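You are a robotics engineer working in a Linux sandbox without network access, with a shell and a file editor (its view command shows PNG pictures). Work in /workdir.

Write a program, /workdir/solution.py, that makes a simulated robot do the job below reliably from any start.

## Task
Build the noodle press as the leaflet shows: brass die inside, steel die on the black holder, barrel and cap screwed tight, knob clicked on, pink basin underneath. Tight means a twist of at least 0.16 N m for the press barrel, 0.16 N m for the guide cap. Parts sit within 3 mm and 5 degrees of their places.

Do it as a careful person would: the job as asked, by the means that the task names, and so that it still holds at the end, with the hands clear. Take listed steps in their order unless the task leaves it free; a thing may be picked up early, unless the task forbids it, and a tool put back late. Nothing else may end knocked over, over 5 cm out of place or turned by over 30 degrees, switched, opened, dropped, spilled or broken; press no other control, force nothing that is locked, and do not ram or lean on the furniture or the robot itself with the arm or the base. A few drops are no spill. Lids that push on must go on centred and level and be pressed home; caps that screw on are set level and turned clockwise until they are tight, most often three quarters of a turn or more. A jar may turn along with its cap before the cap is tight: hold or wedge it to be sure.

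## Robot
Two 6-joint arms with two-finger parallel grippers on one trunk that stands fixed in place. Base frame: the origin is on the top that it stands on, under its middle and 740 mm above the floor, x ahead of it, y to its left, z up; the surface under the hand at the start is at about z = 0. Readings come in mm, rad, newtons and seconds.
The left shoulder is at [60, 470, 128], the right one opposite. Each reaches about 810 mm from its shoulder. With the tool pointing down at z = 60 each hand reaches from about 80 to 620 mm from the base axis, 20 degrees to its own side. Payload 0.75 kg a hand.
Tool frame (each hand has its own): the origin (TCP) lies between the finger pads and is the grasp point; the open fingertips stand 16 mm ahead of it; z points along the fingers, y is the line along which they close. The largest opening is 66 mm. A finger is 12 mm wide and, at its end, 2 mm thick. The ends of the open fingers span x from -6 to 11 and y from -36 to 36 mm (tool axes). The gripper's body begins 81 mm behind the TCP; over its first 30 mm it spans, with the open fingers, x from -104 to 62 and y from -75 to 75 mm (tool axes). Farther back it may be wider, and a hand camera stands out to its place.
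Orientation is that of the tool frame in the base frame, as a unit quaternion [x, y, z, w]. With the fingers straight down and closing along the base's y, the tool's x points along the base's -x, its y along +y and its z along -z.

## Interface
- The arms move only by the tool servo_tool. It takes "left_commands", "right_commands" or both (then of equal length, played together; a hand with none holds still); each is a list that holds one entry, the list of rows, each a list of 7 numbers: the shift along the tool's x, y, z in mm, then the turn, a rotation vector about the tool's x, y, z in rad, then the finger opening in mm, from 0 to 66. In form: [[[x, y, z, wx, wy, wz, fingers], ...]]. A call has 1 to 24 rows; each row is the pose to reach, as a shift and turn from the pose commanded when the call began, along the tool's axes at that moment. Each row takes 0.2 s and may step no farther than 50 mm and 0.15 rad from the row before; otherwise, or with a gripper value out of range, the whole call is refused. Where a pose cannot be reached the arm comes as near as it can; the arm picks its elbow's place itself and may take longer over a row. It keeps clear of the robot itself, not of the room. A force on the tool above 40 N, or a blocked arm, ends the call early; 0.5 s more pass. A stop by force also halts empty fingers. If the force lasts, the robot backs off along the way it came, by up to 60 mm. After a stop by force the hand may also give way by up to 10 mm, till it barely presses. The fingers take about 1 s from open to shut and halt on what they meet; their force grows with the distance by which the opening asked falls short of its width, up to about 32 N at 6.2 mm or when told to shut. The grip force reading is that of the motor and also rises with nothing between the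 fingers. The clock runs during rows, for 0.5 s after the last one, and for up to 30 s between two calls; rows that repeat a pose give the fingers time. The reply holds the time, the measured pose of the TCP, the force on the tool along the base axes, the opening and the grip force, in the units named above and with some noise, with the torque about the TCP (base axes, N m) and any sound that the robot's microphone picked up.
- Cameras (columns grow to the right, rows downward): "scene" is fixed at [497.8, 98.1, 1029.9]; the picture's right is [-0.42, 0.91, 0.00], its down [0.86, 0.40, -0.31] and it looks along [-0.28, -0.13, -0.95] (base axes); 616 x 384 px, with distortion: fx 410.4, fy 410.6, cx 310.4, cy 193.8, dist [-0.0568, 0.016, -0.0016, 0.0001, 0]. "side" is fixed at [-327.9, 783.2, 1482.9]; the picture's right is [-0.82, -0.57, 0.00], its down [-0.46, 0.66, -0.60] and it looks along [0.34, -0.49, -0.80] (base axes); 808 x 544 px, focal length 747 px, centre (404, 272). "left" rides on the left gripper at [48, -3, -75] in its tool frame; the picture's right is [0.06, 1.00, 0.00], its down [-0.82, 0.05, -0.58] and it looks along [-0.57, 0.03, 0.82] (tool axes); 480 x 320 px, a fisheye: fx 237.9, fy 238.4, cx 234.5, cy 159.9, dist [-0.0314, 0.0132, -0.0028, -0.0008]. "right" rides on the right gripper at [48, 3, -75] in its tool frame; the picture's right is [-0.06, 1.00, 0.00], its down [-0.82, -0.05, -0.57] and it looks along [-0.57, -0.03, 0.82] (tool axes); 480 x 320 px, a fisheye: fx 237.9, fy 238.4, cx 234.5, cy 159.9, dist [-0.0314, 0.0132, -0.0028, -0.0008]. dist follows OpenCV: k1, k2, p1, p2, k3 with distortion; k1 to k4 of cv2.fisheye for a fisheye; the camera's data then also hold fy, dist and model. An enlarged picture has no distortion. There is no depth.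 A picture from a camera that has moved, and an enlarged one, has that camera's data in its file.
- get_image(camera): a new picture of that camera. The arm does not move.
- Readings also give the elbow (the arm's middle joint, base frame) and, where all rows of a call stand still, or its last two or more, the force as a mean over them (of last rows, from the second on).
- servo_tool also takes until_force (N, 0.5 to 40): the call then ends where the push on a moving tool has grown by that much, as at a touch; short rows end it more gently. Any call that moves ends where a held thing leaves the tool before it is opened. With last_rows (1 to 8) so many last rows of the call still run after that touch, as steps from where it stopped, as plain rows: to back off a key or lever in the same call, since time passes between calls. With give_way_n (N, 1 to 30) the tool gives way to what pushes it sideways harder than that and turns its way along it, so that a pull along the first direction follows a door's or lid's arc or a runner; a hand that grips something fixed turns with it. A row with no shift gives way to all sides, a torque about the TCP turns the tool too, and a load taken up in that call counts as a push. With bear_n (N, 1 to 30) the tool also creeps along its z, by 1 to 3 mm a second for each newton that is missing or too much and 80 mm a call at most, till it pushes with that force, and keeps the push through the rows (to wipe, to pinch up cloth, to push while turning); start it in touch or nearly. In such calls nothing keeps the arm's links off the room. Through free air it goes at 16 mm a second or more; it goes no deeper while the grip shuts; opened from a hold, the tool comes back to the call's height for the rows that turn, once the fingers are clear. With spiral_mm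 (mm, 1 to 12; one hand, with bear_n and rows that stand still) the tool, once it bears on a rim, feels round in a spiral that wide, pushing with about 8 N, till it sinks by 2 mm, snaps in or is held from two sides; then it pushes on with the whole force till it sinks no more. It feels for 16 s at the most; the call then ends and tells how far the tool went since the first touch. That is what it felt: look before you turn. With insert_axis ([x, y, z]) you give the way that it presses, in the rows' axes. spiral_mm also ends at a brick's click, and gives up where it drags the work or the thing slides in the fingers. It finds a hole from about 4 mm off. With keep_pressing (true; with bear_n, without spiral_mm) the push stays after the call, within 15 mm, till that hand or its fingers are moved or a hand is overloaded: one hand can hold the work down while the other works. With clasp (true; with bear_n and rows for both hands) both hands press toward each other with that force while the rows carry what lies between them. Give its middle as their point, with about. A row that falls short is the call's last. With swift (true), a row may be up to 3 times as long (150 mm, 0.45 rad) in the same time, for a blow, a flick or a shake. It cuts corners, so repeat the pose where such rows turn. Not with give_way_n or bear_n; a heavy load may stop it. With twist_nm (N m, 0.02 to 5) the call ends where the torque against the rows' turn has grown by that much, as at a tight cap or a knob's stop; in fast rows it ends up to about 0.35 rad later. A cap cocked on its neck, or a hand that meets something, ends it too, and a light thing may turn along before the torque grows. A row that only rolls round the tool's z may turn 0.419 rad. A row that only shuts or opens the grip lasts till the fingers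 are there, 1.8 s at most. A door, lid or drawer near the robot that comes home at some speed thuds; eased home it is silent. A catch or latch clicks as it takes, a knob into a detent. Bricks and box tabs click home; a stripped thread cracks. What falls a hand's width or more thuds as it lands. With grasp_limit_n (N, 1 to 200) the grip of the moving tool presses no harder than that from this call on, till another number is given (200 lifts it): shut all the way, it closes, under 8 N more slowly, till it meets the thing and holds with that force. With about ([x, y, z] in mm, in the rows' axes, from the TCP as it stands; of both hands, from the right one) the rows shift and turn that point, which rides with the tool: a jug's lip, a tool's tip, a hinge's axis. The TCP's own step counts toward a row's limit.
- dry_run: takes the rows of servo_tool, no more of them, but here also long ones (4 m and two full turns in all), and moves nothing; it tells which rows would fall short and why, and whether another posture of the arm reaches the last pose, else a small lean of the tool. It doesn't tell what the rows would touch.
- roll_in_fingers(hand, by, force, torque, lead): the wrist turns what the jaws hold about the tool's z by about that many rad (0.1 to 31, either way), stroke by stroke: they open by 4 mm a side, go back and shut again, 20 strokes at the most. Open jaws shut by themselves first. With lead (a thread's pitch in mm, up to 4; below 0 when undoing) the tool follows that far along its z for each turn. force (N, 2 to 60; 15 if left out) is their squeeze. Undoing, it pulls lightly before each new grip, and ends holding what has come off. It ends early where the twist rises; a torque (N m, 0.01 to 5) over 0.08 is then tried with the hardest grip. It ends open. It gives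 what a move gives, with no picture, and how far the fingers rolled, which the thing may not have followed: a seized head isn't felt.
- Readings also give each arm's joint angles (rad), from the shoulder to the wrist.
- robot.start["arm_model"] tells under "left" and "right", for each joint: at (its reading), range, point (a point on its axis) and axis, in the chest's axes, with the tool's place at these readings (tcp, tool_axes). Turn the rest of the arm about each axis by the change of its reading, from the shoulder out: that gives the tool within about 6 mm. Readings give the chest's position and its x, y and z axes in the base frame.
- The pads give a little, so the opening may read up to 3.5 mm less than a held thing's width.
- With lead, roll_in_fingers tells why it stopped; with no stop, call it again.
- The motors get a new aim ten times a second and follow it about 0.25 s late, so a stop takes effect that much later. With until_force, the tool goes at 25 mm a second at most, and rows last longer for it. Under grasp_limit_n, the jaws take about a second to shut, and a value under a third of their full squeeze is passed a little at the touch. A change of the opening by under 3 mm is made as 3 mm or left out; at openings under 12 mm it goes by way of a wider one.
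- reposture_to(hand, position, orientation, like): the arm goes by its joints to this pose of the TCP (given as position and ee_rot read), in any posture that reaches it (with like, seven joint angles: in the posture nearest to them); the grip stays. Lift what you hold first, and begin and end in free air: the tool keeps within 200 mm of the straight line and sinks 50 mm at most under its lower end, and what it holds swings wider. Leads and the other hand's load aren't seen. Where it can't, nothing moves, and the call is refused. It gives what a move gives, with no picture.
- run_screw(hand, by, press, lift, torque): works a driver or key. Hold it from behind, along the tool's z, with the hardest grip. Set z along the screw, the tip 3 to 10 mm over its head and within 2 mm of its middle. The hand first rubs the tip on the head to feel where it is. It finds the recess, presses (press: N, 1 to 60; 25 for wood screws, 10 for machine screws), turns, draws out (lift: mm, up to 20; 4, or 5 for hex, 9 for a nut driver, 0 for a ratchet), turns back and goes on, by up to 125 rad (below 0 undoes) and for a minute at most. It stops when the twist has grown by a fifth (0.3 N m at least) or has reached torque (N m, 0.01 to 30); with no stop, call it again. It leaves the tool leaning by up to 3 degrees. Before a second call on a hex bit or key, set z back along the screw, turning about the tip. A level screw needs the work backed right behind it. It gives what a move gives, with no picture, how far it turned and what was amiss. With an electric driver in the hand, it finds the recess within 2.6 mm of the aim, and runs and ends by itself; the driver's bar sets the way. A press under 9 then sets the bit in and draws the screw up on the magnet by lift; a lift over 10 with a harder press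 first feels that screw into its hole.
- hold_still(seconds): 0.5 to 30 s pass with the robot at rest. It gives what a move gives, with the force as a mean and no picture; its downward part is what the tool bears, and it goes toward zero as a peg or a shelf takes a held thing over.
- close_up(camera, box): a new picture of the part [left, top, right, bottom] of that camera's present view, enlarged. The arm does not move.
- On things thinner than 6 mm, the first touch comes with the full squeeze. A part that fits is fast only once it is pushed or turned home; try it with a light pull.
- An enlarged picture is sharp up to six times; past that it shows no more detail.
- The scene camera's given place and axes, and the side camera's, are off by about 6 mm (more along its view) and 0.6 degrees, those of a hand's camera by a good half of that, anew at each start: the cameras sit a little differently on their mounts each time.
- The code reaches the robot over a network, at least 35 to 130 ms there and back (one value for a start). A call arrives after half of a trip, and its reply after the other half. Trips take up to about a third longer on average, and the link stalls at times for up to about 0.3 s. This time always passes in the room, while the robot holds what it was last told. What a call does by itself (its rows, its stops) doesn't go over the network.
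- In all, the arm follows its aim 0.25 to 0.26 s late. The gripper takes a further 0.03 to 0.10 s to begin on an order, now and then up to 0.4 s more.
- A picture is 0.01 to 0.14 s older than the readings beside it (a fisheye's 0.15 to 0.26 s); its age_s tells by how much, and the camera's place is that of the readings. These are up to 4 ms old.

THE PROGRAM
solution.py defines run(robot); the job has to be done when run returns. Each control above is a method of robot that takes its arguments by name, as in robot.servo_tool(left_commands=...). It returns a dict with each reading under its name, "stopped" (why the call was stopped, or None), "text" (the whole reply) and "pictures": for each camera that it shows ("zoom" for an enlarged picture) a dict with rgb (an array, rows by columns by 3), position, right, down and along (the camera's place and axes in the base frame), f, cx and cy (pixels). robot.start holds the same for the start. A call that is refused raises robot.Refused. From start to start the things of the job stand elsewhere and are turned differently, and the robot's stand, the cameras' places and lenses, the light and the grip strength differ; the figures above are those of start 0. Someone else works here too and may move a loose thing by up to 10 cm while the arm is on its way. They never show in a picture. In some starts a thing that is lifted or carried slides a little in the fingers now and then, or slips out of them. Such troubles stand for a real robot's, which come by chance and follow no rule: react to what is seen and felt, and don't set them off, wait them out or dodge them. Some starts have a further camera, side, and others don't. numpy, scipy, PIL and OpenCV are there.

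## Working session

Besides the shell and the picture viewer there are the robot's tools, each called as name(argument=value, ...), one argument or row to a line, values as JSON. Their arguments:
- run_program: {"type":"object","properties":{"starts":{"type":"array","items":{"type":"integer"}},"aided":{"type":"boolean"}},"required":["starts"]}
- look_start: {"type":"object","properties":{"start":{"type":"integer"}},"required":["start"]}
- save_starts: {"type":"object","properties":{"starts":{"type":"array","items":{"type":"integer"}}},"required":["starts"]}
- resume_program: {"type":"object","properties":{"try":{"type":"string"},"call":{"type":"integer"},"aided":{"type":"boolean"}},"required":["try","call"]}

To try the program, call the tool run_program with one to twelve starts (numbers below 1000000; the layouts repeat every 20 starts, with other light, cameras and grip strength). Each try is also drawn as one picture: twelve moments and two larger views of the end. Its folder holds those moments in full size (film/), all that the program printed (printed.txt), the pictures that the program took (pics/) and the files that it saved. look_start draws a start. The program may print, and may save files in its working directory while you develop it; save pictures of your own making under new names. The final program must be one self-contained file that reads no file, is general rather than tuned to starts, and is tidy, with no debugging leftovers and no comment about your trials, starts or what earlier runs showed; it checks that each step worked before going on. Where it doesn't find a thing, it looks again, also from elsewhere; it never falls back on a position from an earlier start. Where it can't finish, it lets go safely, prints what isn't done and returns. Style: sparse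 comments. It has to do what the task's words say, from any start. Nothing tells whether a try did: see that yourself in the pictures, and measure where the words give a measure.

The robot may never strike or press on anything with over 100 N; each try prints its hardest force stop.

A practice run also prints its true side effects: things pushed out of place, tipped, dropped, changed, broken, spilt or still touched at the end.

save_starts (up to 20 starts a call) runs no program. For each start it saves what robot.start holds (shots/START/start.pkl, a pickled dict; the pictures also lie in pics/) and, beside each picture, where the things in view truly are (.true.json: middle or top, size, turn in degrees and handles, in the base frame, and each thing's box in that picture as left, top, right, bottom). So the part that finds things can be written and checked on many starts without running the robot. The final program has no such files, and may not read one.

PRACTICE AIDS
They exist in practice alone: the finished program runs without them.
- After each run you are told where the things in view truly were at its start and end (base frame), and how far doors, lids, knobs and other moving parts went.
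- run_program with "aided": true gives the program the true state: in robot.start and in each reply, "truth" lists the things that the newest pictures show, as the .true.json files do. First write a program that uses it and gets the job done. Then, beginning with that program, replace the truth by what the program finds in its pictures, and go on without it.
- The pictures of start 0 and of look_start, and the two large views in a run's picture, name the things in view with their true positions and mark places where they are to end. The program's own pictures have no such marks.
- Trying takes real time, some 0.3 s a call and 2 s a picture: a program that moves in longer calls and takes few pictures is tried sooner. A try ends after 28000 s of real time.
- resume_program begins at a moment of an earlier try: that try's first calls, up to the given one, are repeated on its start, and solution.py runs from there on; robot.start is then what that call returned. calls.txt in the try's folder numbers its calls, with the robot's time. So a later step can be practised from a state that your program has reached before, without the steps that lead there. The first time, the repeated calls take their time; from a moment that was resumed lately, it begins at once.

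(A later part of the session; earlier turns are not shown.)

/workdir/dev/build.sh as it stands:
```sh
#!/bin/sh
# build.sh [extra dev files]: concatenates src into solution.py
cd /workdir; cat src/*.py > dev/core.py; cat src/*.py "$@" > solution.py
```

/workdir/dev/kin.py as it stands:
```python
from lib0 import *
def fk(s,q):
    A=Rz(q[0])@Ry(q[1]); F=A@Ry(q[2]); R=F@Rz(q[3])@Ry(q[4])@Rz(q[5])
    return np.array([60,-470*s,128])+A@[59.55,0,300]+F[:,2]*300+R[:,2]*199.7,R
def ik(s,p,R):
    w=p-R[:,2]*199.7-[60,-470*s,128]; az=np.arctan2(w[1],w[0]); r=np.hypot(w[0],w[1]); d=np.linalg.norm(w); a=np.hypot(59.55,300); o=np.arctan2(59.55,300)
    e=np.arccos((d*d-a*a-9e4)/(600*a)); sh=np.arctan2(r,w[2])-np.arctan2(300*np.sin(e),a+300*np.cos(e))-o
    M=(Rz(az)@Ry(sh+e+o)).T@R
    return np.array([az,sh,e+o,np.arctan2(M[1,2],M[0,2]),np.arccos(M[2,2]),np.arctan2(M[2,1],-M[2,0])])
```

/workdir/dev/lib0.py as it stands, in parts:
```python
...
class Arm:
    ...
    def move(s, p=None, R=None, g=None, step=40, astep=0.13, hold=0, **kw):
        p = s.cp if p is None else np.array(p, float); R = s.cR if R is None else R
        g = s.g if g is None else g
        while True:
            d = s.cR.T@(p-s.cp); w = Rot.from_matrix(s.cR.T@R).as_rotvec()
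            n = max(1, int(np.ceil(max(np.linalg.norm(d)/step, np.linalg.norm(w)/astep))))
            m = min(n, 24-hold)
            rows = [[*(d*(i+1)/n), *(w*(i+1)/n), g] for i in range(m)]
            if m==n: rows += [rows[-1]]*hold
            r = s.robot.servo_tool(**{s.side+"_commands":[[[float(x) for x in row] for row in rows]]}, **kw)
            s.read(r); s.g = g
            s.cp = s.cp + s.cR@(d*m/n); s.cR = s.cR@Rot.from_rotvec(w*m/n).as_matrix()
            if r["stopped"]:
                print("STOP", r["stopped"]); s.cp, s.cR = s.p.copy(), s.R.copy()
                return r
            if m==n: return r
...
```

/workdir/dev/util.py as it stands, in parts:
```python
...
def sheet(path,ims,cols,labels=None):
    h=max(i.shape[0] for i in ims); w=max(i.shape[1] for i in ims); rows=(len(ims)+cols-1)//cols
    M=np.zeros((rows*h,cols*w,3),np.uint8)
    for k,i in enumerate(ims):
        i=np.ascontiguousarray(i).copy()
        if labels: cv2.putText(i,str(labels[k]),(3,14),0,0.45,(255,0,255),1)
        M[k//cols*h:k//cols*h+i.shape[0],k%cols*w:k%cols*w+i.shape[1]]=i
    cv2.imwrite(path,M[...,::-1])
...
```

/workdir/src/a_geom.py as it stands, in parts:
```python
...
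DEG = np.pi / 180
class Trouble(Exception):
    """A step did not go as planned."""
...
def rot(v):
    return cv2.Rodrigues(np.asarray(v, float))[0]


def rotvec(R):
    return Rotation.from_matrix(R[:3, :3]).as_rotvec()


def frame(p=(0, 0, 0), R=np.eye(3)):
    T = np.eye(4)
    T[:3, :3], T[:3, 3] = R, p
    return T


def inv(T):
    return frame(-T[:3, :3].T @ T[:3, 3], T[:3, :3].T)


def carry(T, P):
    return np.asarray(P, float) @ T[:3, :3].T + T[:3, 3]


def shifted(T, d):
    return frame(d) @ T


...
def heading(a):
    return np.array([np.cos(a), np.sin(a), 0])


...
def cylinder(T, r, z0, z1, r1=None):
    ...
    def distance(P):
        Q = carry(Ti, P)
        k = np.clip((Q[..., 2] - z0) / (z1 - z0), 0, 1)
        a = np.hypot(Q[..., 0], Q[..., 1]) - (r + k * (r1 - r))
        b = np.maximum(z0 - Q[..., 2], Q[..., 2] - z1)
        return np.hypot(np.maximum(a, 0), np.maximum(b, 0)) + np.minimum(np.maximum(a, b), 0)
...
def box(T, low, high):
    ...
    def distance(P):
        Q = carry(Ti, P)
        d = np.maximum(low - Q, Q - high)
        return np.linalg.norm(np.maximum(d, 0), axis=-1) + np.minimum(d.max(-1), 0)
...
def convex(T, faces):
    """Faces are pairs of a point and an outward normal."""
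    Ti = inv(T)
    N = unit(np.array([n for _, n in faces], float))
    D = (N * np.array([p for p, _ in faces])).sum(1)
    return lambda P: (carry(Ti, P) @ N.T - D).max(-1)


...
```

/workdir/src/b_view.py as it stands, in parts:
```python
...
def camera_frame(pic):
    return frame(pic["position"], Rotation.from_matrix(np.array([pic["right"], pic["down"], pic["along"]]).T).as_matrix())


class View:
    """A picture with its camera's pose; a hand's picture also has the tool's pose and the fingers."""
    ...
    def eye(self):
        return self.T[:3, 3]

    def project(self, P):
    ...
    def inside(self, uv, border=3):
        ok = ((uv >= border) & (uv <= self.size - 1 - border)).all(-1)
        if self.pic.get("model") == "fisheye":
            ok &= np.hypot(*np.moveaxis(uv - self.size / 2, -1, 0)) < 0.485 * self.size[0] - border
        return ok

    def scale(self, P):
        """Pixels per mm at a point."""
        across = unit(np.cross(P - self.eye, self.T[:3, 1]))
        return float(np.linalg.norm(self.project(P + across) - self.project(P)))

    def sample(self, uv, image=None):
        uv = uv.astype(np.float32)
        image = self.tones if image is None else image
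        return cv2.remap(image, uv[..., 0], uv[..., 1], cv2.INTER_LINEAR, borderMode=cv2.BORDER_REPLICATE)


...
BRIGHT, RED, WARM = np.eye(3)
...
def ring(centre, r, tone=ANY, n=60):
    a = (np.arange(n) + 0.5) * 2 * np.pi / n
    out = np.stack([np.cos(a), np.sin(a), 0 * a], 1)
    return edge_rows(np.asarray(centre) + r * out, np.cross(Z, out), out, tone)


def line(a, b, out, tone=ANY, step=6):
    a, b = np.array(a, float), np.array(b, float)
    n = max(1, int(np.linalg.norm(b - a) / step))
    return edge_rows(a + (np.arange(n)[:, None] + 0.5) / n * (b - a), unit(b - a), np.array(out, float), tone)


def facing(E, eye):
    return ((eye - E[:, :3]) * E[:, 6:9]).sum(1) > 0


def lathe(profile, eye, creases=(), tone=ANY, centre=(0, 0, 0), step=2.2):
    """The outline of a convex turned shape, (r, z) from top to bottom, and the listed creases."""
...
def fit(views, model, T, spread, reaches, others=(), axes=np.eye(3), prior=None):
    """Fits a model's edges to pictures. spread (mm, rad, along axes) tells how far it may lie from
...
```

View /workdir/v/a.png

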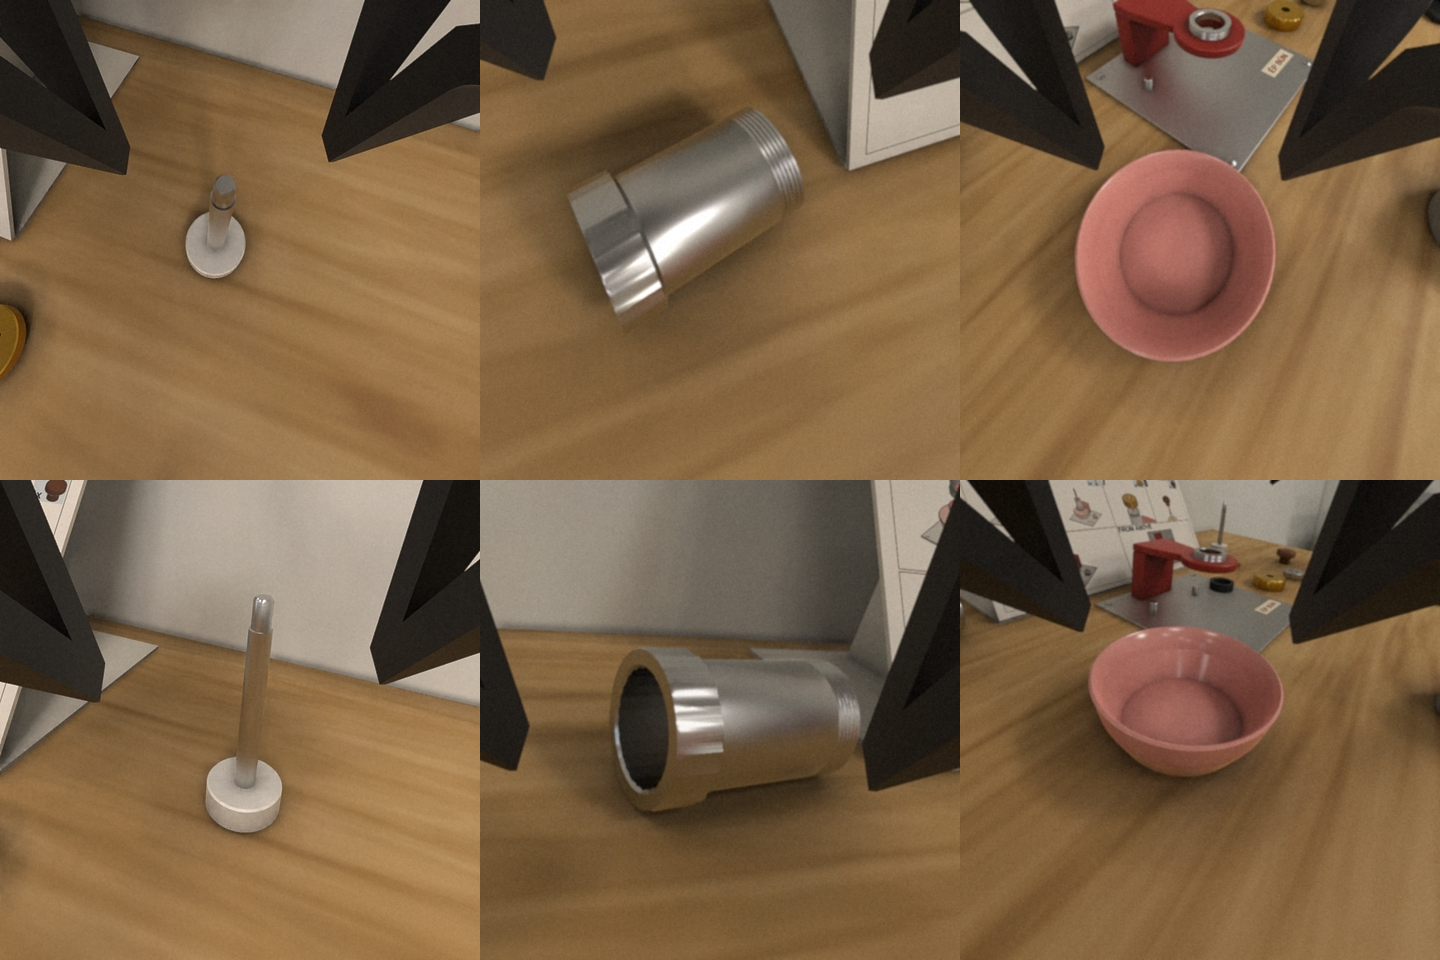

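```bash
cd /workdir && ls runs && cat > dev/t1.py <<'E'
from util import *
for s in range(0,20,3):
    S=pickle.load(open(f'shots/{s}/start.pkl','rb'))
    if s==0: print(S.keys(), S['arm_model'])
    out=[]
    for side in ('left','right'):
        T=frame(S[side+'_position'],Rotation.from_quat(S[side+'_ee_rot']).as_matrix()); M=inv(T)@camera_frame(S['pictures'][side] if 'pictures' in S else S[side])
        out+=[M[:3,3],M[:3,2]]
    print(s,S['chest position'],*out)
E
python3 dev/t1.py
cat > dev/t2.py <<'E'
from util import *
import kin
log=pickle.load(open(sorted(glob.glob('runs/010*/log.pkl'))[0],'rb'))
for tag,cp,cR,p,R,q,f,t in log[:92]:
    qc=kin.ik(1,cp,cR); qm=kin.ik(1,p,R)
    print(tag,round(t,1),np.round((qc-qm)*1000,0),np.round(p-cp,1),np.round((qm-kin.ik(1,log[0][3],log[0][4]))*1000,0)[:3])
E
python3 dev/t2.py | awk 'NR<8 || NR%2==0 || NR>76'
```

```text
002_start1
003_start1
004_start1
005_start1
006_start0
006_start2
006_start4
006_start8
007_start20
007_start21
007_start22
007_start23
007_start24
007_start25
007_start26
007_start27
007_start28
007_start29
008_start30
008_start31
008_start32
008_start33
008_start34
008_start35
008_start36
008_start37
008_start38
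008_start39
009_start19
010_start11
dict_keys(['stopped', 'text', 't', 'left_position', 'left_ee_rot', 'left_wrist_force', 'left_moment', 'left_gripper_width', 'left_finger_force', 'left_joint angles', 'left_elbow', 'right_position', 'right_ee_rot', 'right_wrist_force', 'right_moment', 'right_gripper_width', 'right_finger_force', 'right_joint angles', 'right_elbow', 'chest position', 'chest axes', 'pictures', 'arm_model']) {'left': {'at': [0.91071, 0.3358, 0.0, 1.04615, 0.00052, 1.78233, 0.90513], 'range': [[-3.05433, 3.05433], [-1.81514, 1.22173], [0.0, 0.0], [0.03491, 3.10669], [-3.05433, 3.05433], [-1.8326, 2.19911], [-3.05433, 3.05433]], 'point': [[60.0, 470.0, -48.0], [60.0, 470.0, 0.0], [60.0, 470.0, 0.0], [155.1, 347.5, 263.6], [275.5, 192.3, 301.2], [335.8, 114.7, 320.0], [334.3, 116.5, 215.2]], 'axis': [[0.0, 0.0, -1.0], [0.79, 0.6131, 0.0], [0.0, 0.0, 0.0], [0.79, 0.6131, 0.0], [-0.6022, 0.7759, -0.1877], [0.79, 0.6131, -0.0004], [0.0143, -0.0177, 0.9997]], 'slides': [False, False, False, False, False, False, False], 'tcp': [333.0, 118.2, 120.3], 'tool_axes': [[-0.9999, 0.0048, 0.0136], [0.0051, 0.9998, 0.0176], [-0.0135, 0.0177, -0.9998]]}, 'right': {'at': [0.88541, 0.18134, 0.0, 1.26763, 0.00192, 1.71444, 0.8786], 'range': [[-3.05433, 3.05433], [-1.81514, 1.22173], [0.0, 0.0], [0.03491, 3.10669], [-3.05433, 3.05433], [-1.8326, 2.19911], [-3.05433, 3.05433]], 'point': [[60.0, -470.0, -48.0], [60.0, -470.0, 0.0], [60.0, -470.0, 0.0], [131.3, -382.8, 284.4], [257.0, -229.1, 308.7], [319.8, -152.2, 320.8], [318.2, -153.9, 216.1]], 'axis': [[0.0, 0.0, 1.0], [-0.7742, 0.633, 0.0], [0.0, 0.0, 0.0], [-0.7742, 0.633, 0.0], [0.6283, 0.7684, 0.1215], [-0.7743, 0.6328, 0.002], [-0.0153, -0.0156, -0.9998]], 'slides': [False, False, False, False, False, False, False], 'tcp':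 [316.8, -155.4, 121.1], 'tool_axes': [[-0.9999, -0.0061, 0.0146], [-0.0063, 0.9999, -0.0156], [-0.0146, -0.0156, -0.9998]]}}
0 [0.1, -0.2, 128.0] [ 48.31  -4.35 -74.12] [-0.57  0.03  0.82] [ 48.33   2.39 -74.58] [-0.57 -0.03  0.82]
3 [0.0, -0.1, 128.0] [ 49.34  -3.26 -74.26] [-0.57  0.03  0.82] [ 48.47   2.79 -74.37] [-0.57 -0.03  0.82]
6 [0.1, -0.1, 128.1] [ 49.21  -3.05 -74.18] [-0.57  0.03  0.82] [ 48.48   3.15 -74.47] [-0.57 -0.03  0.82]
9 [-0.0, -0.2, 128.0] [ 50.01  -2.76 -73.97] [-0.57  0.03  0.82] [ 48.48   3.09 -74.58] [-0.57 -0.03  0.82]
12 [-0.1, 0.1, 128.0] [ 49.82  -2.36 -74.06] [-0.57  0.03  0.82] [ 48.52   3.14 -74.28] [-0.57 -0.04  0.82]
15 [0.0, 0.1, 127.8] [ 46.92  -3.99 -74.22] [-0.57  0.04  0.82] [ 47.52   2.48 -74.39] [-0.57 -0.03  0.82]
18 [0.1, 0.0, 128.2] [ 49.44  -1.6  -74.14] [-0.57  0.03  0.82] [ 48.67   3.13 -74.7 ] [-0.57 -0.03  0.82]
go 5.7 [ -1.   4.  -9.  14.  -7. -17.] [ 0.6 -3.6 -2. ] [0. 0. 0.]
wait 6.8 [ -0.   2.  -5.  11.  -8. -14.] [ 0.7 -3.1 -1.6] [-1.  2. -4.]
wait 7.9 [ -0.   2.  -4.  11.  -9. -15.] [ 0.7 -2.9 -1.5] [-0.  2. -5.]
wait 9.0 [ -1.   2.  -5.  13.  -7. -16.] [ 0.7 -2.8 -1.4] [ 0.  2. -4.]
wait 10.1 [ -1.   2.  -4.  13.  -8. -16.] [ 0.7 -2.6 -1.3] [ 0.  2. -5.]
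z 10.8 [ -1.  -1.   6.  13. -11. -16.] [ 1.1 -1.5  0.6] [ 0.  5. -9.]
z 11.6 [ -1.   1.   7.  13.  -7. -17.] [ 1.3 -0.9  2.5] [ 0.  2. -4.]
z 12.4 [ -1.   0.  10.  12.  -6. -15.] [ 1.5 -0.3  3.5] [ 0.  3. -2.]
z 13.9 [ -1.  -2.  14.  12.  -9. -15.] [1.7 0.2 3.8] [0. 4. 5.]
z 15.7 [-1. -3. 11. 10. -7. -8.] [1.6 0.2 1.9] [ 0.  5. 18.]
z 17.3 [-1. -4.  7. 10. -2. -9.] [1.7 0.4 0.3] [ 0.  6. 23.]
z 18.8 [-1. -2. -8.  9.  1. -8.] [ 0.6 -1.2 -4.1] [ 0.  4. 26.]
z 20.4 [-0. -2. -9.  8. -1. -7.] [ 0.6 -1.9 -5.2] [-1.  5. 17.]
z 21.9 [-1. -3. -4. 11. -3. -8.] [ 0.7 -1.3 -3.3] [1. 6. 0.]
z 23.5 [-1. -2. -6. 10. -3. -7.] [ 0.6 -1.6 -3.9] [ 0.  7. -9.]
z 25.0 [ -1.   1. -14.  10.   2.  -8.] [ 0.3 -2.1 -5.1] [  0.   5. -12.]
z 26.6 [-1.  0. -5.  9. -4. -8.] [ 0.2 -1.6 -2.2] [  1.   5. -22.]
z 28.1 [-1. -1.  7. 10. -4. -7.] [ 1.2 -0.1  1.5] [  0.   6. -21.]
u 29.7 [-1. -7.  6.  8. -5. -6.] [ 1.3  0.3 -1.9] [ 0.  5. -6.]
u 31.2 [ -2. -21.  11.  12.  -7. -10.] [ 2.1  1.9 -8.4] [1. 7. 9.]
u 32.8 [ -1. -22.   8.   9.  -5.  -6.] [ 2.1  1.9 -9.7] [ 1. -5. 31.]
u 34.3 [ -2. -22.  10.  12.  -7.  -8.] [ 2.   1.9 -9.4] [  2. -16.  48.]
u 36.0 [ -2. -14.  -3.  12.  -2.  -8.] [ 1.2 -0.  -9.4] [  2. -25.  61.]
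u 37.6 [ -2.  -1. -15.  12.   3.  -8.] [ 0. -2. -6.] [  2. -26.  54.]
u 39.1 [ -1.   5. -12.   7.   1.  -4.] [-0.1 -2.4 -1.8] [  0. -20.  32.]
u 40.7 [ -1.   9. -15.   8.   0.  -5.] [-0.6 -3.1 -0.9] [  0. -11.  15.]
u 42.3 [ -1.   7. -15.   8.   2.  -5.] [-0.5 -2.6 -1.6] [ 0.  3. -4.]
u 43.8 [-1.  3. -7.  8. -2. -5.] [-0.1 -1.8 -1.2] [  0.  20. -32.]
u 45.5 [ -1.  -5.   7.   8. -10.  -4.] [ 0.7 -0.5 -1.2] [  0.  28. -46.]
u 47.0 [ -2. -17.  15.   9.  -9.  -5.] [ 1.6  1.9 -4.8] [  1.  27. -33.]
t 48.6 [ -5. -23.   9.  12.  -4. -11.] [  0.5   3.  -10.3] [  1.  27. -17.]
t 50.1 [ -5. -21.   5.  10.  -4.  -8.] [ -0.    2.4 -10.7] [ -5.  25. -13.]
t 51.7 [ -6. -20.   4.  11.  -4. -11.] [ -0.5   2.3 -10.3] [-11.  23. -12.]
t 53.3 [ -7. -18.   1.  11.  -1. -10.] [ -0.9   2.6 -10.1] [-16.  22.  -9.]
t 54.8 [ -4. -18.   1.   9.  -1.  -7.] [  0.   2. -10.] [-19.  21.  -9.]
t 56.4 [  2. -18.   2.   7.  -2.  -0.] [ 3.   0.3 -9.9] [-19.  21. -10.]
t 57.9 [  3. -18.   3.   7.  -3.   0.] [ 3.2  0.2 -9.7] [-13.  22. -11.]
t 59.5 [  3. -18.   3.   6.  -4.   1.] [ 3.5  0.1 -9.5] [ -7.  22. -12.]
t 61.0 [  3. -15.  -0.   7.  -1.   1.] [ 3.2 -0.1 -9.1] [-0. 20. -9.]
t 62.6 [  0. -15.  -1.   9.  -1.  -2.] [ 2.1  0.3 -9. ] [ 8. 19. -9.]
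t 64.1 [ -2. -14.  -2.  10.  -1.  -4.] [ 1.   0.7 -9. ] [11. 19. -8.]
t 65.7 [ -5. -15.  -0.   7.  -2.  -5.] [-1.3  1.8 -8.7] [ 8. 19. -9.]
t 66.5 [ -8. -15.   1.  12.  -1. -10.] [-1.5  2.2 -8.5] [  7.  19. -10.]
down30 68.0 [ -7. -16.  23.   9. -17.  -7.] [-1.   3.  -1.8] [  6.  20. -32.]
wait 69.6 [ -6. -16.  20.   9. -13.  -7.] [-0.8  3.  -2.8] [  6.  20. -29.]
wait 71.2 [ -6. -16.  19.   9. -13.  -7.] [-0.8  2.9 -2.9] [  6.  20. -28.]
wait 72.7 [ -7. -15.  16.  11. -10. -11.] [-0.7  2.8 -3. ] [  6.  19. -25.]
wait 74.3 [ -7. -14.  15.  11.  -9. -11.] [-0.7  2.7 -3.1] [  6.  18. -24.]
down30 75.8 [ -7. -18.  12.  11. -10.  -9.] [-1.   2.6 -6.4] [  6.  22. -21.]
wait 77.4 [ -7. -18.   7.  11.  -5.  -9.] [-1.   2.6 -7.9] [  6.  21. -16.]
wait 79.0 [ -7. -17.   6.  11.  -5.  -9.] [-1.   2.5 -7.8] [  6.  21. -15.]
wait 80.6 [ -6. -17.   6.  11.  -5.  -9.] [-0.9  2.3 -7.8] [  6.  21. -14.]
wait 82.2 [ -6. -16.   5.  11.  -5.  -9.] [-0.9  2.2 -7.7] [  6.  20. -14.]
wait10 92.7 [ -5. -13.   4.  10.  -6.  -7.] [-0.7  1.3 -6.8] [  5.  17. -13.]
go 95.9 [  2.   2.  -0. -13.   6.   8.] [-0.4  1.9  0.9] [-332. -793. 1081.]
wait 97.0 [  1.   4.  -2. -10.   3.   6.] [-1.1  1.2  0.8] [-331. -795. 1082.]
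wait 98.0 [  1.   4.  -2. -11.   4.   6.] [-1.1  1.1  0.7] [-331. -795. 1082.]
wait 99.1 [  1.   4.  -3. -11.   4.   6.] [-1.2  0.9  0.6] [-331. -795. 1083.]
```

```bash
cd /workdir && time python3 dev/h2.py 2>&1 | cut -c1-220
```

```text
0 off 31 rms [0.52 0.53 0.22 0.38 0.23 0.25] max 1.43 [-7.55 -2.6 ]
[[-1.46  0.71 -0.03  6.09  2.25  0.37 -0.47 -0.59  0.01 -1.91 -0.2  -0.6  -0.   -0.   -0.    0.    0.   -0.    0.   -0.  ]
 [ 4.34  0.46 -0.36 -7.3  -1.49  5.71  0.44  0.12  0.14 -0.88 -2.    4.11  0.    0.    0.    0.    0.    0.    0.    0.  ]]
0 off+sag 31 rms [0.52 0.53 0.22 0.36 0.24 0.24] max 1.48 [-8.36 -2.78]
[[-1.62  0.37  0.37  6.1   2.23  0.22 -0.47 -0.57  0.   -1.91 -0.23 -0.44  0.16 -0.39 -0.34  0.   -0.    0.    0.   -0.  ]
 [ 4.47 -0.14  0.56 -7.28 -1.38  5.83  0.45  0.11  0.14 -0.9  -1.99  5.11  0.2  -1.12 -0.03  0.    0.    0.    0.    0.  ]]
0 off+sag+base 31 rms [0.34 0.45 0.19 0.31 0.17 0.18] max 1.37 [-5.32 -3.39]
[[-1.51  0.06  0.58  6.04  3.13  0.38 -0.41 -0.55  0.   -1.98 -0.19 -1.35  0.75 -0.42  0.41 -1.26 -0.93  4.28 -3.13 -5.47]
 [ 2.6   0.28  0.85 -6.39 -1.26  4.04  0.31  0.35  0.12 -0.88 -2.13  3.15  0.04 -1.41  0.01 -0.09 -1.27 -3.37  3.66 -3.32]]
2 off 35 rms [0.39 0.54 0.25 0.41 0.24 0.11] max 2.05 [13.45  3.  ]
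[[-0.46  0.12 -0.28  2.32 -0.21  1.43  0.11 -0.54  0.04 -1.09 -1.32  4.28 -0.    0.   -0.   -0.    0.    0.   -0.   -0.  ]
 [ 0.83 -1.    0.78  0.58 -2.85 -1.32  0.02 -0.58 -0.07  1.34  4.3  -3.04  0.    0.    0.    0.    0.    0.    0.    0.  ]]
2 off+sag 35 rms [0.39 0.48 0.19 0.37 0.24 0.11] max 1.63 [12.6   1.76]
[[-0.71  0.88  0.24  2.32 -0.28  1.18  0.08 -0.53  0.04 -1.1  -1.36  3.51 -0.32 -1.17 -0.83 -0.   -0.   -0.    0.    0.  ]
 [ 0.88 -2.73  3.01  0.56 -2.77 -1.27  0.   -0.56 -0.07  1.32  4.46 -1.16  0.65 -2.31  1.31  0.    0.    0.    0.    0.  ]]
2 off+sag+base 35 rms [0.36 0.36 0.17 0.29 0.16 0.1 ] max 1.38 [12.63  1.69]
[[-0.91  1.14  0.53  2.56  0.37  1.03  0.12 -0.53  0.03 -1.14 -1.33  3.92  0.32 -0.91  1.61 -2.13 -0.68  1.42 -2.37 -3.47]
 [ 0.23 -0.55  3.28  0.62 -2.6  -1.9  -0.13 -0.55 -0.08  1.3   4.24 -0.65  0.87 -2.27  2.02  2.59 -1.21 -2.55  2.17 -0.44]]
4 off 33 rms [0.41 0.41 0.28 0.3  0.4  0.3 ] max 1.19 [ -1.66 -10.2 ]
[[ 2.6  -1.39 -0.27 -4.67  3.52  2.57 -0.61 -0.33  0.02  0.69  4.53  2.47 -0.    0.   -0.   -0.    0.   -0.    0.   -0.  ]
 [ 1.04 -0.19  0.73 -1.42 -1.5  -0.37  0.27 -0.38  0.   -0.06 -1.79  5.35  0.    0.    0.    0.    0.    0.    0.    0.  ]]
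4 off+sag 33 rms [0.4  0.4  0.23 0.28 0.39 0.3 ] max 1.29 [ -2.64 -10.65]
[[ 2.39 -1.36  1.65 -4.67  3.47  2.37 -0.59 -0.34  0.02  0.69  4.52  2.52 -0.07 -2.69  0.15  0.   -0.    0.    0.   -0.  ]
 [ 1.15 -1.3   2.02 -1.42 -1.37 -0.25  0.25 -0.39  0.   -0.01 -1.77  6.75  0.43 -1.43  0.91  0.    0.    0.    0.    0.  ]]
4 off+sag+base 33 rms [0.34 0.34 0.21 0.25 0.34 0.26] max 1.14 [ -2.95 -10.34]
[[ 1.69 -0.72  1.08 -3.82  3.79  1.74 -0.7  -0.46  0.    0.77  4.45  2.42  0.36 -1.95  0.07 -1.86  0.05  1.27  0.56 -1.8 ]
 [ 0.86  1.03  2.18 -0.96 -1.52 -0.52  0.16 -0.19 -0.   -0.17 -1.71  6.42  0.25 -1.67  0.32  1.39 -1.54 -0.99  0.23  0.29]]
8 off 35 rms [0.4  0.35 0.37 0.31 0.21 0.2 ] max 1.82 [12.48 10.54]
[[-1.03  0.24 -0.21  2.42 -0.09 -1.1  -0.37 -0.65 -0.07  2.96  2.06 -1.88 -0.   -0.   -0.   -0.   -0.    0.   -0.    0.  ]
 [ 1.8   0.41 -0.64 -4.62 -0.15  1.94 -0.35 -0.39  0.01  0.35  5.36  1.85  0.    0.    0.    0.    0.    0.    0.    0.  ]]
8 off+sag 35 rms [0.39 0.36 0.33 0.31 0.21 0.2 ] max 1.62 [12.93 10.13]
[[-1.    1.23  0.22  2.4  -0.2  -1.08 -0.37 -0.67 -0.07  2.94  2.11 -3.03 -0.41 -1.02  0.55 -0.    0.   -0.   -0.   -0.  ]
 [ 1.69  0.52  0.   -4.63 -0.15  1.83 -0.36 -0.39  0.01  0.36  5.35  1.96 -0.09 -0.91  0.17  0.    0.    0.    0.    0.  ]]
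8 off+sag+base 35 rms [0.3  0.35 0.3  0.26 0.2  0.18] max 1.35 [11.25 10.74]
[[-0.74  0.95  0.93  1.76  0.21 -0.95 -0.24 -0.54 -0.06  2.91  2.16 -3.45 -0.04 -1.55 -0.68 -0.48 -1.26 -0.69 -0.59 -3.51]
 [ 1.95  0.79  0.13 -4.48 -0.14  2.1  -0.37 -0.37  0.02  0.33  5.37  1.14 -0.07 -0.94  0.2   0.25 -0.37 -0.15 -0.23 -1.05]]
real	2m23.975s
user	2m46.418s
sys	0m0.106s
```

```bash
cd /workdir && cat > dev/t3.py <<'E'
from util import *
N,am,T,log=pickle.load(open('runs/006_start4/log.pkl','rb'))
ims=[cv2.resize(log[i][2]['rgb'][::-1,::-1],None,fx=1.6,fy=1.6,interpolation=cv2.INTER_CUBIC) for i in (4,20)]
T,log=pickle.load(open('runs/007_start22/log.pkl','rb'))
ims+=[cv2.resize(log[i][2]['rgb'][::-1,::-1],None,fx=1.6,fy=1.6,interpolation=cv2.INTER_CUBIC) for i in (5,11)]
sheet('v/a.png',ims,2)
E
python3 dev/t3.py
```

```text
(no output)
```

View /workdir/v/a.png

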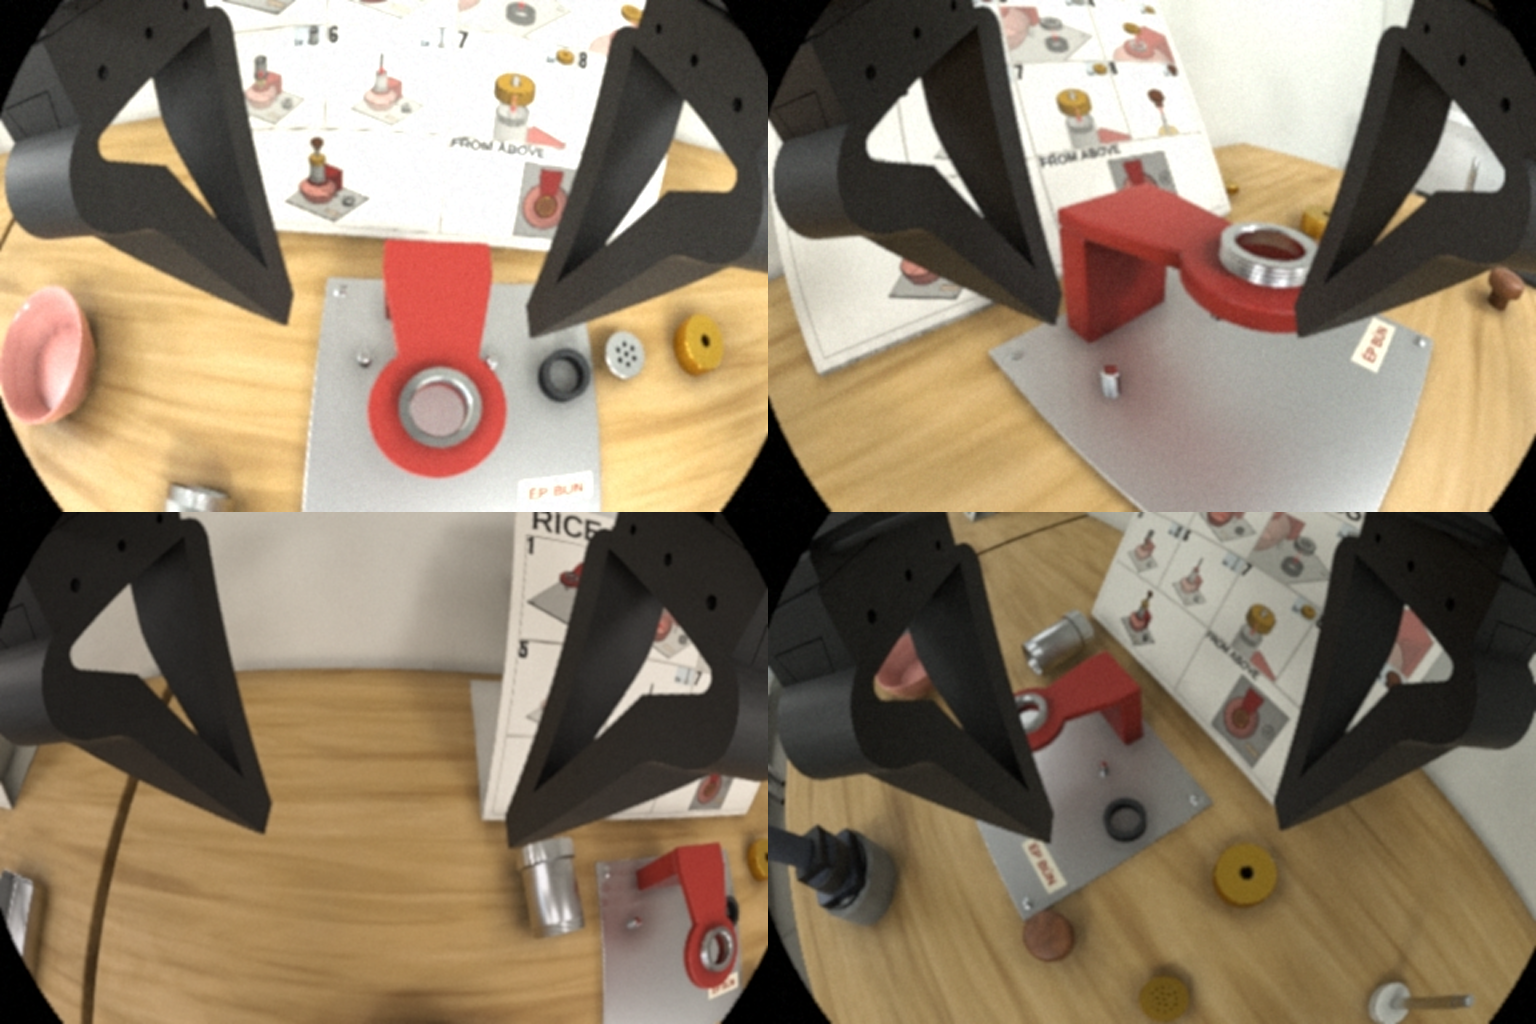

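```bash
cd /workdir && cat > src/c_models.py <<'E'
# ---------------------------------------------------------------- models

ORIGIN = np.eye(4)
NECK, HOLDER = np.array([0, 0, 93.0]), np.array([35, -108, 18.0])


class Stand:
    """The origin lies on the table, under the neck."""
    middle = np.array([10, -20, 40.0])

    def edges(self, eye):
        parts = []
        for (x0, x1, y0, y1), tone in (((-99.8, 119.7, -139.6, 84.8), -RED - WARM), ((-65, -45, -130, -70), BRIGHT)):
            for a, b, out in (((x0, y0), (x0, y1), -X), ((x1, y0), (x1, y1), X), ((x0, y0), (x1, y0), -Y), ((x0, y1), (x1, y1), Y)):
                E = line((*a, 4), (*b, 4), out, tone, 8)
                parts.append(E if tone is BRIGHT else E[~facing(E, eye)])
        disc = lathe([(36.7, 84), (36.7, 75.7)], eye, tone=RED, step=3.5)
        neck = ring((0, 0, 93), 20.9, -RED, 40)
        parts += [disc[disc[:, 0] < 24], neck[~facing(neck, eye)],
                  lathe([(20.7, 18), (20.7, 4)], eye, tone=-BRIGHT, centre=HOLDER * [1, 1, 0], step=4)]
        arm = [line((105.2, -33.5, 84), (105.2, 33.5, 84), X, RED)]
        for s in (1, -1):
            arm += [line((82, 33.5 * s, 84), (30, 22 * s, 84), (-0.2, s, 0), RED, 5), line((82, 33.5 * s, 84), (105, 33.5 * s, 84), s * Y, RED, 5)]
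        return np.vstack(parts + [E[~facing(E, eye)] for E in arm])

    def solids(self, T):
        return [box(T, (-100, -140, 0), (120, 85, 4)), box(T, (79, -34, 0), (105.3, 34, 84)),
                convex(T, [((0, 0, 84), Z), ((0, 0, 75.7), -Z), ((0, 0, 0), -X), ((82, 0, 0), X),
                           ((30, 22, 0), (-0.223, 1, 0)), ((30, -22, 0), (-0.223, -1, 0))]),
                cylinder(T, 36.7, 75.7, 84), cylinder(T, 21, 84, 93), cylinder(T @ frame(HOLDER), 20.8, -14, 0),
                cylinder(T @ frame((42, 47.5, 0)), 4.5, 0, 19), cylinder(T @ frame((42, -47.5, 0)), 4.5, 0, 19)]


class Fingers:
    """In the tool's frame."""
    middle = np.zeros(3)

    def __init__(self, width):
        self.half = width / 2

    def edges(self, eye):
        parts = []
        for s in (1, -1):
            at = np.array([0, s * self.half, 0])
            for a, b, out in FINGER_LINES:
                parts.append(line(at + np.multiply(a, (1, s, 1)), at + np.multiply(b, (1, s, 1)), np.multiply(out, (1, s, 1)), -BRIGHT, 1.5))
        return np.vstack(parts)

    def solids(self, T):
        return []

    def shape(self, T):
        return [convex(T, [((0, 0, 17), Z), ((0, s * self.half, 0), -s * Y), ((-7, 0, 16), (-1, 0, 0.36)), ((7, 0, 16), (1, 0, 0.3)),
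                           ((0, s * (self.half + 3), 16), (0, s, 0.42)), ((0, 0, -85), -Z)]) for s in (1, -1)] + [box(T, (-110, -80, -150), (30, 80, -62))]


FINGER_LINES = [((-5, 0, 16), (5, 0, 16), (0, -1, 1)), ((-6.5, 0, 14), (-24, 0, -40), (-1, -1, 0)), ((6.5, 2.5, 14), (18, 14, -25), (1, 1, 0))]
E
cat > src/d_arm.py <<'E'
# ---------------------------------------------------------------- arms

DOWN = np.diag([-1.0, 1, -1])
LOW = np.array([-2.9, -1.7, 0.55, -2.9, 0.25, -2.9])
HIGH = np.array([2.9, 1.15, 2.9, 2.9, 2.1, 2.9])
FRICTION = np.array([0.004, 0.011, 0.011, 0.009, 0.006, 0.009])


def attitude(yaw, lean=0.0, side=0.0):
    """Fingers down, leaning toward the heading yaw; the camera looks that way too."""
    return rot(yaw * Z) @ rot(-lean * Y) @ rot(side * X) @ DOWN


def spin(axis, a):
    return Rotation.from_rotvec(np.multiply.outer(np.ravel(a), axis)).as_matrix().reshape(np.shape(a) + (3, 3))


def forward(q):
    """The tool's poses and the elbow's places, from the shoulder."""
    upper = spin(Z, q[..., 0]) @ spin(Y, q[..., 1])
    fore = upper @ spin(Y, q[..., 2])
    elbow = upper @ [59.55, 0, 300]
    T = np.tile(np.eye(4), q.shape[:-1] + (1, 1))
    T[..., :3, :3] = fore @ spin(Z, q[..., 3]) @ spin(Y, q[..., 4]) @ spin(Z, q[..., 5])
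    T[..., :3, 3] = elbow + 300 * fore[..., 2] + 199.7 * T[..., :3, 2]
    return T, elbow


def backward(T):
    """The joint angles; out of reach the elbow comes out straight."""
    x, y, z = np.moveaxis(T[..., :3, 3] - 199.7 * T[..., :3, 2], -1, 0)
    upper, kink = np.hypot(59.55, 300), np.arctan2(59.55, 300)
    bend = np.arccos(np.clip((x * x + y * y + z * z - upper ** 2 - 300 ** 2) / (600 * upper), -1, 1))
    waist = np.arctan2(y, x)
    shoulder = np.arctan2(np.hypot(x, y), z) - np.arctan2(300 * np.sin(bend), upper + 300 * np.cos(bend)) - kink
    M = np.swapaxes(spin(Z, waist) @ spin(Y, shoulder + bend + kink), -1, -2) @ T[..., :3, :3]
    return np.stack([waist, shoulder, bend + kink, np.arctan2(M[..., 1, 2], M[..., 0, 2]),
                     np.arccos(np.clip(M[..., 2, 2], -1, 1)), np.arctan2(M[..., 2, 1], -M[..., 2, 0])], -1)


def within(q):
    return ((q > LOW) & (q < HIGH)).all(-1)


def between(A, B, n):
    d, w = B[:3, 3] - A[:3, 3], rotvec(B @ inv(A))
    return np.array([frame(A[:3, 3] + k * d, rot(k * w) @ A[:3, :3]) for k in np.arange(1, n + 1) / n])


def gap(A, B):
    return np.linalg.norm(B[:3, 3] - A[:3, 3]), np.linalg.norm(rotvec(B @ inv(A)))


def hand_balls(width):
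    """Balls (x, y, z, radius) that cover the hand."""
    balls = []
    for z in (16, 8, 0, -10, -22, -36, -50, -64):
        k = 16 - z
        balls += [(x, s * (width / 2 + y), z, 1 + k / 14) for s in (1, -1) for x in (-6 - 0.33 * k, 0, 6 + 0.28 * k) for y in (0, 2 + 0.36 * k)]
    balls += [(x, y, z, 20) for x in (-18, 18) for y in np.linspace(-62, 62, 6) for z in (-92, -112)]
    balls += [(x, y, z, 20) for x in (-50, -76, -102) for y in (-15, 15) for z in (-110, -135)]
    balls += [(52, 0, -80, 22), (45, 0, -105, 22)] + [(0, 0, z, 42) for z in (-140, -170, -200)]
    return np.array(balls)


class Arm:
    """Poses and joint angles are the true ones, as the camera has calibrated them, unless named motor."""

    def __init__(self, robot, side):
        self.robot, self.side = robot, side
        self.shoulder = np.array([60, 470 if side == "left" else -470, 128.0])
        self.errors, self.trim, self.sightings = np.zeros(21), np.eye(4), []
        self.read(robot.start)
        self.aim, self.opening, self.held = self.motor_pose, 66.0, None
        self.usual = self.motor
        self.band = np.array([-FRICTION, FRICTION]) - [0, 0.004, 0, 0, 0, 0]
        self.given_mount = inv(self.motor_pose) @ camera_frame(robot.start["pictures"][side])
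        self.mount = self.given_mount

    def read(self, reply):
        self.reply, self.width = reply, reply[self.side + "_gripper_width"]
        self.motor_pose = frame(reply[self.side + "_position"], Rotation.from_quat(reply[self.side + "_ee_rot"]).as_matrix())
        self.motor = backward(shifted(self.motor_pose, -self.shoulder))

    def corrected(self, motor, errors):
        return motor + errors[:6] + errors[6:12] * (motor - self.usual)

    def base(self):
        return self.trim @ frame(self.shoulder + self.errors[12:15])

    def pose_at(self, q):
        return self.base() @ forward(q)[0]

    def joints_for(self, T):
        return backward(inv(self.base()) @ T)

    @property
    def joints(self):
        return self.corrected(self.motor, self.errors)

    @property
    def pose(self):
        return self.pose_at(self.joints)

    @property
    def camera(self):
        return frame(self.errors[15:18], rot(self.errors[18:])) @ self.mount

    def bearing(self, P):
        return np.arctan2(*(P - self.shoulder)[1::-1])

    # --- seeing

    def view(self, pic):
        motor = backward(shifted(camera_frame(pic) @ inv(self.given_mount), -self.shoulder))
        tool = self.pose_at(self.corrected(motor, self.errors))
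        view = View(pic, tool @ self.camera, tool, Fingers(self.width).shape(tool))
        view.motor = motor
        return view

    def look(self):
        return self.view(self.robot.get_image(camera=self.side)["pictures"][self.side])

    def zoom(self, view, P, radius):
        half = np.clip(radius * view.scale(P), 40, 130)
        u, v = np.clip(view.project(P), half, view.size - half)
        return self.view(self.robot.close_up(camera=self.side, box=[float(a) for a in (u - half, v - half, u + half, v + half)])["pictures"]["zoom"])

    def calibrate(self, view, seen, stand):
        """Fits the arm's errors to all views of the stand so far."""
        self.sightings.append((view.motor, stand @ inv(seen) @ view.T))
        motors, cameras = map(np.array, zip(*self.sightings))
        spread = np.repeat([0.04, 0.006, 10, 0.5, 0.003], [6, 6, 3, 3, 3])
        spread[14] = 1.5

        def misfit(x):
            e = x * spread
            T = frame(self.shoulder + e[12:15]) @ forward(self.corrected(motors, e))[0] @ frame(e[15:18], rot(e[18:])) @ self.mount
            turn = Rotation.from_matrix(T[:, :3, :3] @ np.swapaxes(cameras[:, :3, :3], 1, 2)).as_rotvec()
            miss = (T - cameras)[:, :3, 3] + np.cross(turn, carry(stand, Stand.middle) - cameras[:, :3, 3])
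            return np.r_[miss.ravel() / 0.5, turn.ravel() / 0.003, x]

        x = self.errors / spread
        for _ in range(4):
            r = misfit(x)
            J = np.stack([(misfit(x + 1e-4 * e) - r) / 1e-4 for e in np.eye(len(x))], 1)
            w = 1 / (1 + (r / 4) ** 2) if len(motors) > 4 else np.ones(len(r))
            x = x - np.linalg.solve((J.T * w) @ J, (J.T * w) @ r)
        self.errors, self.trim = x * spread, np.eye(4)

    # --- moving

    def send(self, aims, opening=None, **options):
        """Plays motor poses as rows. Returns why the call was stopped, or None."""
        self.opening = self.opening if opening is None else float(opening)
        rows = [[*map(float, D[:3, 3]), *map(float, rotvec(D)), self.opening] for D in inv(self.aim) @ np.array(aims)]
        reply = self.robot.servo_tool(**{self.side + "_commands": [rows]}, **options)
        self.read(reply)
        self.aim = self.motor_pose if reply["stopped"] or "measured one" in reply["text"] else aims[-1]
        return reply["stopped"]

    def follow(self, path, rest=True, **options):
        """Follows joint angles row by row, leading each joint by its friction."""
        motors = (np.array(path) - self.errors[:6] + self.errors[6:12] * self.usual) / (1 + self.errors[6:12])
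        middle, half = self.band.mean(0), (self.band[1] - self.band[0]) / 2
        push, pushes = np.zeros(6), []
        for step in np.diff([self.motor, *motors], axis=0):
            push = np.clip(push + step / 0.001, -1, 1)
            pushes.append(push)
        aims = list(motors + middle + half * np.array(pushes))
        if rest:
            aims += [aims[-1], aims[-1], motors[-1] + middle]
        aims = list(frame(self.shoulder) @ forward(np.array(aims))[0])
        while aims:
            stopped = self.send(aims[:22], **options)
            if stopped:
                return stopped
            aims = aims[22:]
        if rest and not options:
            short = np.clip(motors[-1] - self.motor, -0.008, 0.008) * 0.6
            self.band += [short * (push < -0.9), short * (push > 0.9)]
            self.band[1] = np.maximum(self.band[1], self.band[0] + 0.002)

    def paced(self, corners, step=30):
        """Rows along straight lines in joint space, with a soft start and end."""
        dense = np.vstack([np.linspace(a, b, 40) for a, b in zip(corners, corners[1:])])
        T = forward(dense)[0]
        turn = Rotation.from_matrix(T[1:, :3, :3] @ np.swapaxes(T[:-1, :3, :3], 1, 2)).magnitude()
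        cost = np.max([np.linalg.norm(np.diff(T[:, :3, 3], axis=0), axis=1) / step, turn / 0.105,
                       np.abs(np.diff(dense, axis=0)).max(1) / 0.14], axis=0)
        s = np.r_[0, np.cumsum(cost + 1e-9)]
        n = int(s[-1]) + 3
        speed = np.minimum(1, np.minimum(np.arange(n) + 1, n - np.arange(n)) / 2.5)
        at = np.cumsum(speed) / speed.sum() * s[-1]
        return np.stack([np.interp(at, s, column) for column in dense.T], 1)

    def straight(self, T, step=12, **options):
        far, angle = gap(self.pose, T)
        path = self.joints_for(between(self.pose, T, int(max(far / step, angle / 0.07)) + 1))
        if (path[:, 2] < 0.4).any() or np.abs(np.diff([self.joints, *path], axis=0)).max() > 0.6:
            raise Trouble(f"the {self.side} arm can't reach that far")
        return self.follow(path, **options)

    def settle(self, T, point=np.zeros(3), tolerance=0.4, tries=7):
        """Steps up to a pose till a point of the tool's frame is in its place."""
        for _ in range(tries):
            miss, angle = carry(T, point) - carry(self.pose, point), gap(self.pose, T)[1]
            if np.linalg.norm(miss) < tolerance and angle < 0.012:
                break
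            if angle < 0.008:
                nudged = self.pose_at(self.joints + 1e-4 * np.eye(6)[:3]) - self.pose
                goal = self.joints + np.r_[np.linalg.solve((nudged @ np.r_[point, 1])[:, :3].T, miss) * 1e-4, 0, 0, 0]
                stopped = self.follow([goal])
            else:
                stopped = self.straight(T)
            if stopped:
                return stopped

    def grip(self, opening, **options):
        self.send([self.aim] * 2, opening, **options)

    def clearance(self, q, solids, width=None, load=None):
        """How far the arm, and the balls of its load, stay from the solids at each posture."""
        T, elbow = forward(q)
        balls = hand_balls(self.width if width is None else width)
        balls = balls if load is None else np.vstack([balls, load])
        P = balls[:, :3] @ np.swapaxes(T[..., :3, :3], -1, -2) + T[..., None, :3, 3]
        k = np.linspace(0, 1, 9)[1:, None]
        wrist = T[..., :3, 3] - 199.7 * T[..., :3, 2]
        P = np.concatenate([P, elbow[..., None, :] * k + wrist[..., None, :] * (1 - k)], -2)
        return (distance(solids, carry(self.base(), P)) - np.r_[balls[:, 3], np.full(8, 42)]).min(-1)
E
cat > dev/e6.py <<'E'
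import pickle, time
def ortho(view, centre, half, z, step):
    a = np.arange(-half, half + 0.01, step)
    P = np.stack([*np.meshgrid(centre[0] + a, centre[1] + a, indexing="ij"), np.full((len(a), len(a)), z)], -1)
    uv = view.project(P)
    return P, view.sample(uv), view.inside(uv)
def guess(view, c, half):
    P, t, ok = ortho(view, c, half, 84, 2)
    red = ((t[..., 1] > 0.5) & (t[..., 2] < 0.2) & ok).astype(np.float32)
    x, y = np.mgrid[-46:47:2, -46:47:2]; r = np.hypot(x, y)
    k = ((r > 24) & (r < 36)) * 1.0 - (r < 20) - ((r > 39) & (r < 45) & (x < 20))
    sc = cv2.filter2D(red, -1, k.astype(np.float32))
    return frame(P.reshape(-1, 3)[sc.argmax()] * [1, 1, 0])
def run(robot):
    L, R = Arm(robot, "left"), Arm(robot, "right")
    T = {t["name"]: t for t in robot.start["truth"]}
    log = []
    def go(A, P): 
        s = A.follow(A.paced([A.joints, A.joints_for(P)]))
        if s: print("STOP", s, A.reply["text"])
    for A, sg in ((L, 1), (R, -1)):
        go(A, frame(A.pose[:3, 3] + [-40, 80 * sg, 60], DOWN)); go(A, frame((300, 450 * sg, 300), DOWN))
    S = None
    c = np.array([T["leaflet"]["centre"][0] - 250, 20, 0])
    for A, sg in ((R, -1), (L, 1)):
        az = A.bearing(c)
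        for k, (dy, lean, side, back, z) in enumerate(((0, 0, 0, 100, 270), (-.7*sg*-1, 0, 0, 70, 240), (.7*sg*-1, .1, 0, 90, 220), (0, .45, 0, 130, 170), (-.4*sg*-1, .2, .3, 100, 200), (-.4*sg*-1, .2, -.3, 100, 200))):
            P = frame(c - back * heading(az + dy) + z * Z, attitude(az + dy, lean, side))
            if not within(A.joints_for(P)): print("out", A.joints_for(P))
            go(A, P); e0 = A.pose[:3, 3] - P[:3, 3]
            n = A.reply["t"]; A.settle(P); e1 = A.pose[:3, 3] - P[:3, 3]
            v = A.look(); t0 = time.process_time()
            G = guess(v, c, 120) if k == 0 else S
            seen, share = fit([v], Stand(), G, [20, 20, 15, .06, .06, .06], [16, 12, 8, 5, 3, 2] if k < 3 else [8, 5, 3, 2])
            if S is None: S = frame(seen[:3, 3] * [1, 1, 0]); c = S[:3, 3]
            t1 = time.process_time()
            if share > .5: A.calibrate(v, seen, S)
            print(A.side, e0.round(1), e1.round(1), round(A.reply["t"] - n, 1), round(share, 2), (seen[:3, 3] - S[:3, 3]).round(1), (rotvec(seen) / DEG).round(2), round(t1 - t0, 2), round(time.process_time() - t1, 2))
            log.append(("stand", A.side, v.pic, v.T, seen))
            if k == 3:
                w = A.zoom(A.view(v.pic), c + 50 * Z, 100); log.append(("standz", A.side, w.pic, w.T, S))
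        print(A.errors.round(3), (A.band * 1000).round())
        names = ("fine die", "coarse die", "guide cap", "wooden knob", "press plunger") if sg < 0 else ("press barrel", "noodle basin")
        go(A, frame((250, 300 * sg, 280), attitude(az)))
        for name in names:
            p = np.array(T[name]["centre"]); b = A.bearing(p)
            for lean, back, z in ((0, 20, 170), (.7, 110, 160)):
                P = frame((p - back * heading(b)) * [1, 1, 0] + z * Z, attitude(b, lean))
                if not within(A.joints_for(P)) or np.hypot(*P[:2, 3]) < 170: continue
                go(A, P); v = A.look(); w = A.zoom(v, p, max(T[name]["size"]) * .65)
                log.append((name, A.side, v.pic, v.T, frame(p))); log.append((name, A.side, w.pic, w.T, frame(p)))
        go(A, frame((250, 400 * sg, 280), DOWN))
        for g in (66, 45, 20):
            A.grip(g); A.grip(g); v = A.look(); log.append(("fingers", A.side, v.pic, inv(v.tool) @ v.T, A.width))
        A.grip(66)
    pickle.dump((T, S, log), open("log.pkl", "wb"))
E
dev/build.sh dev/e6.py
```

```text
(no output)
```

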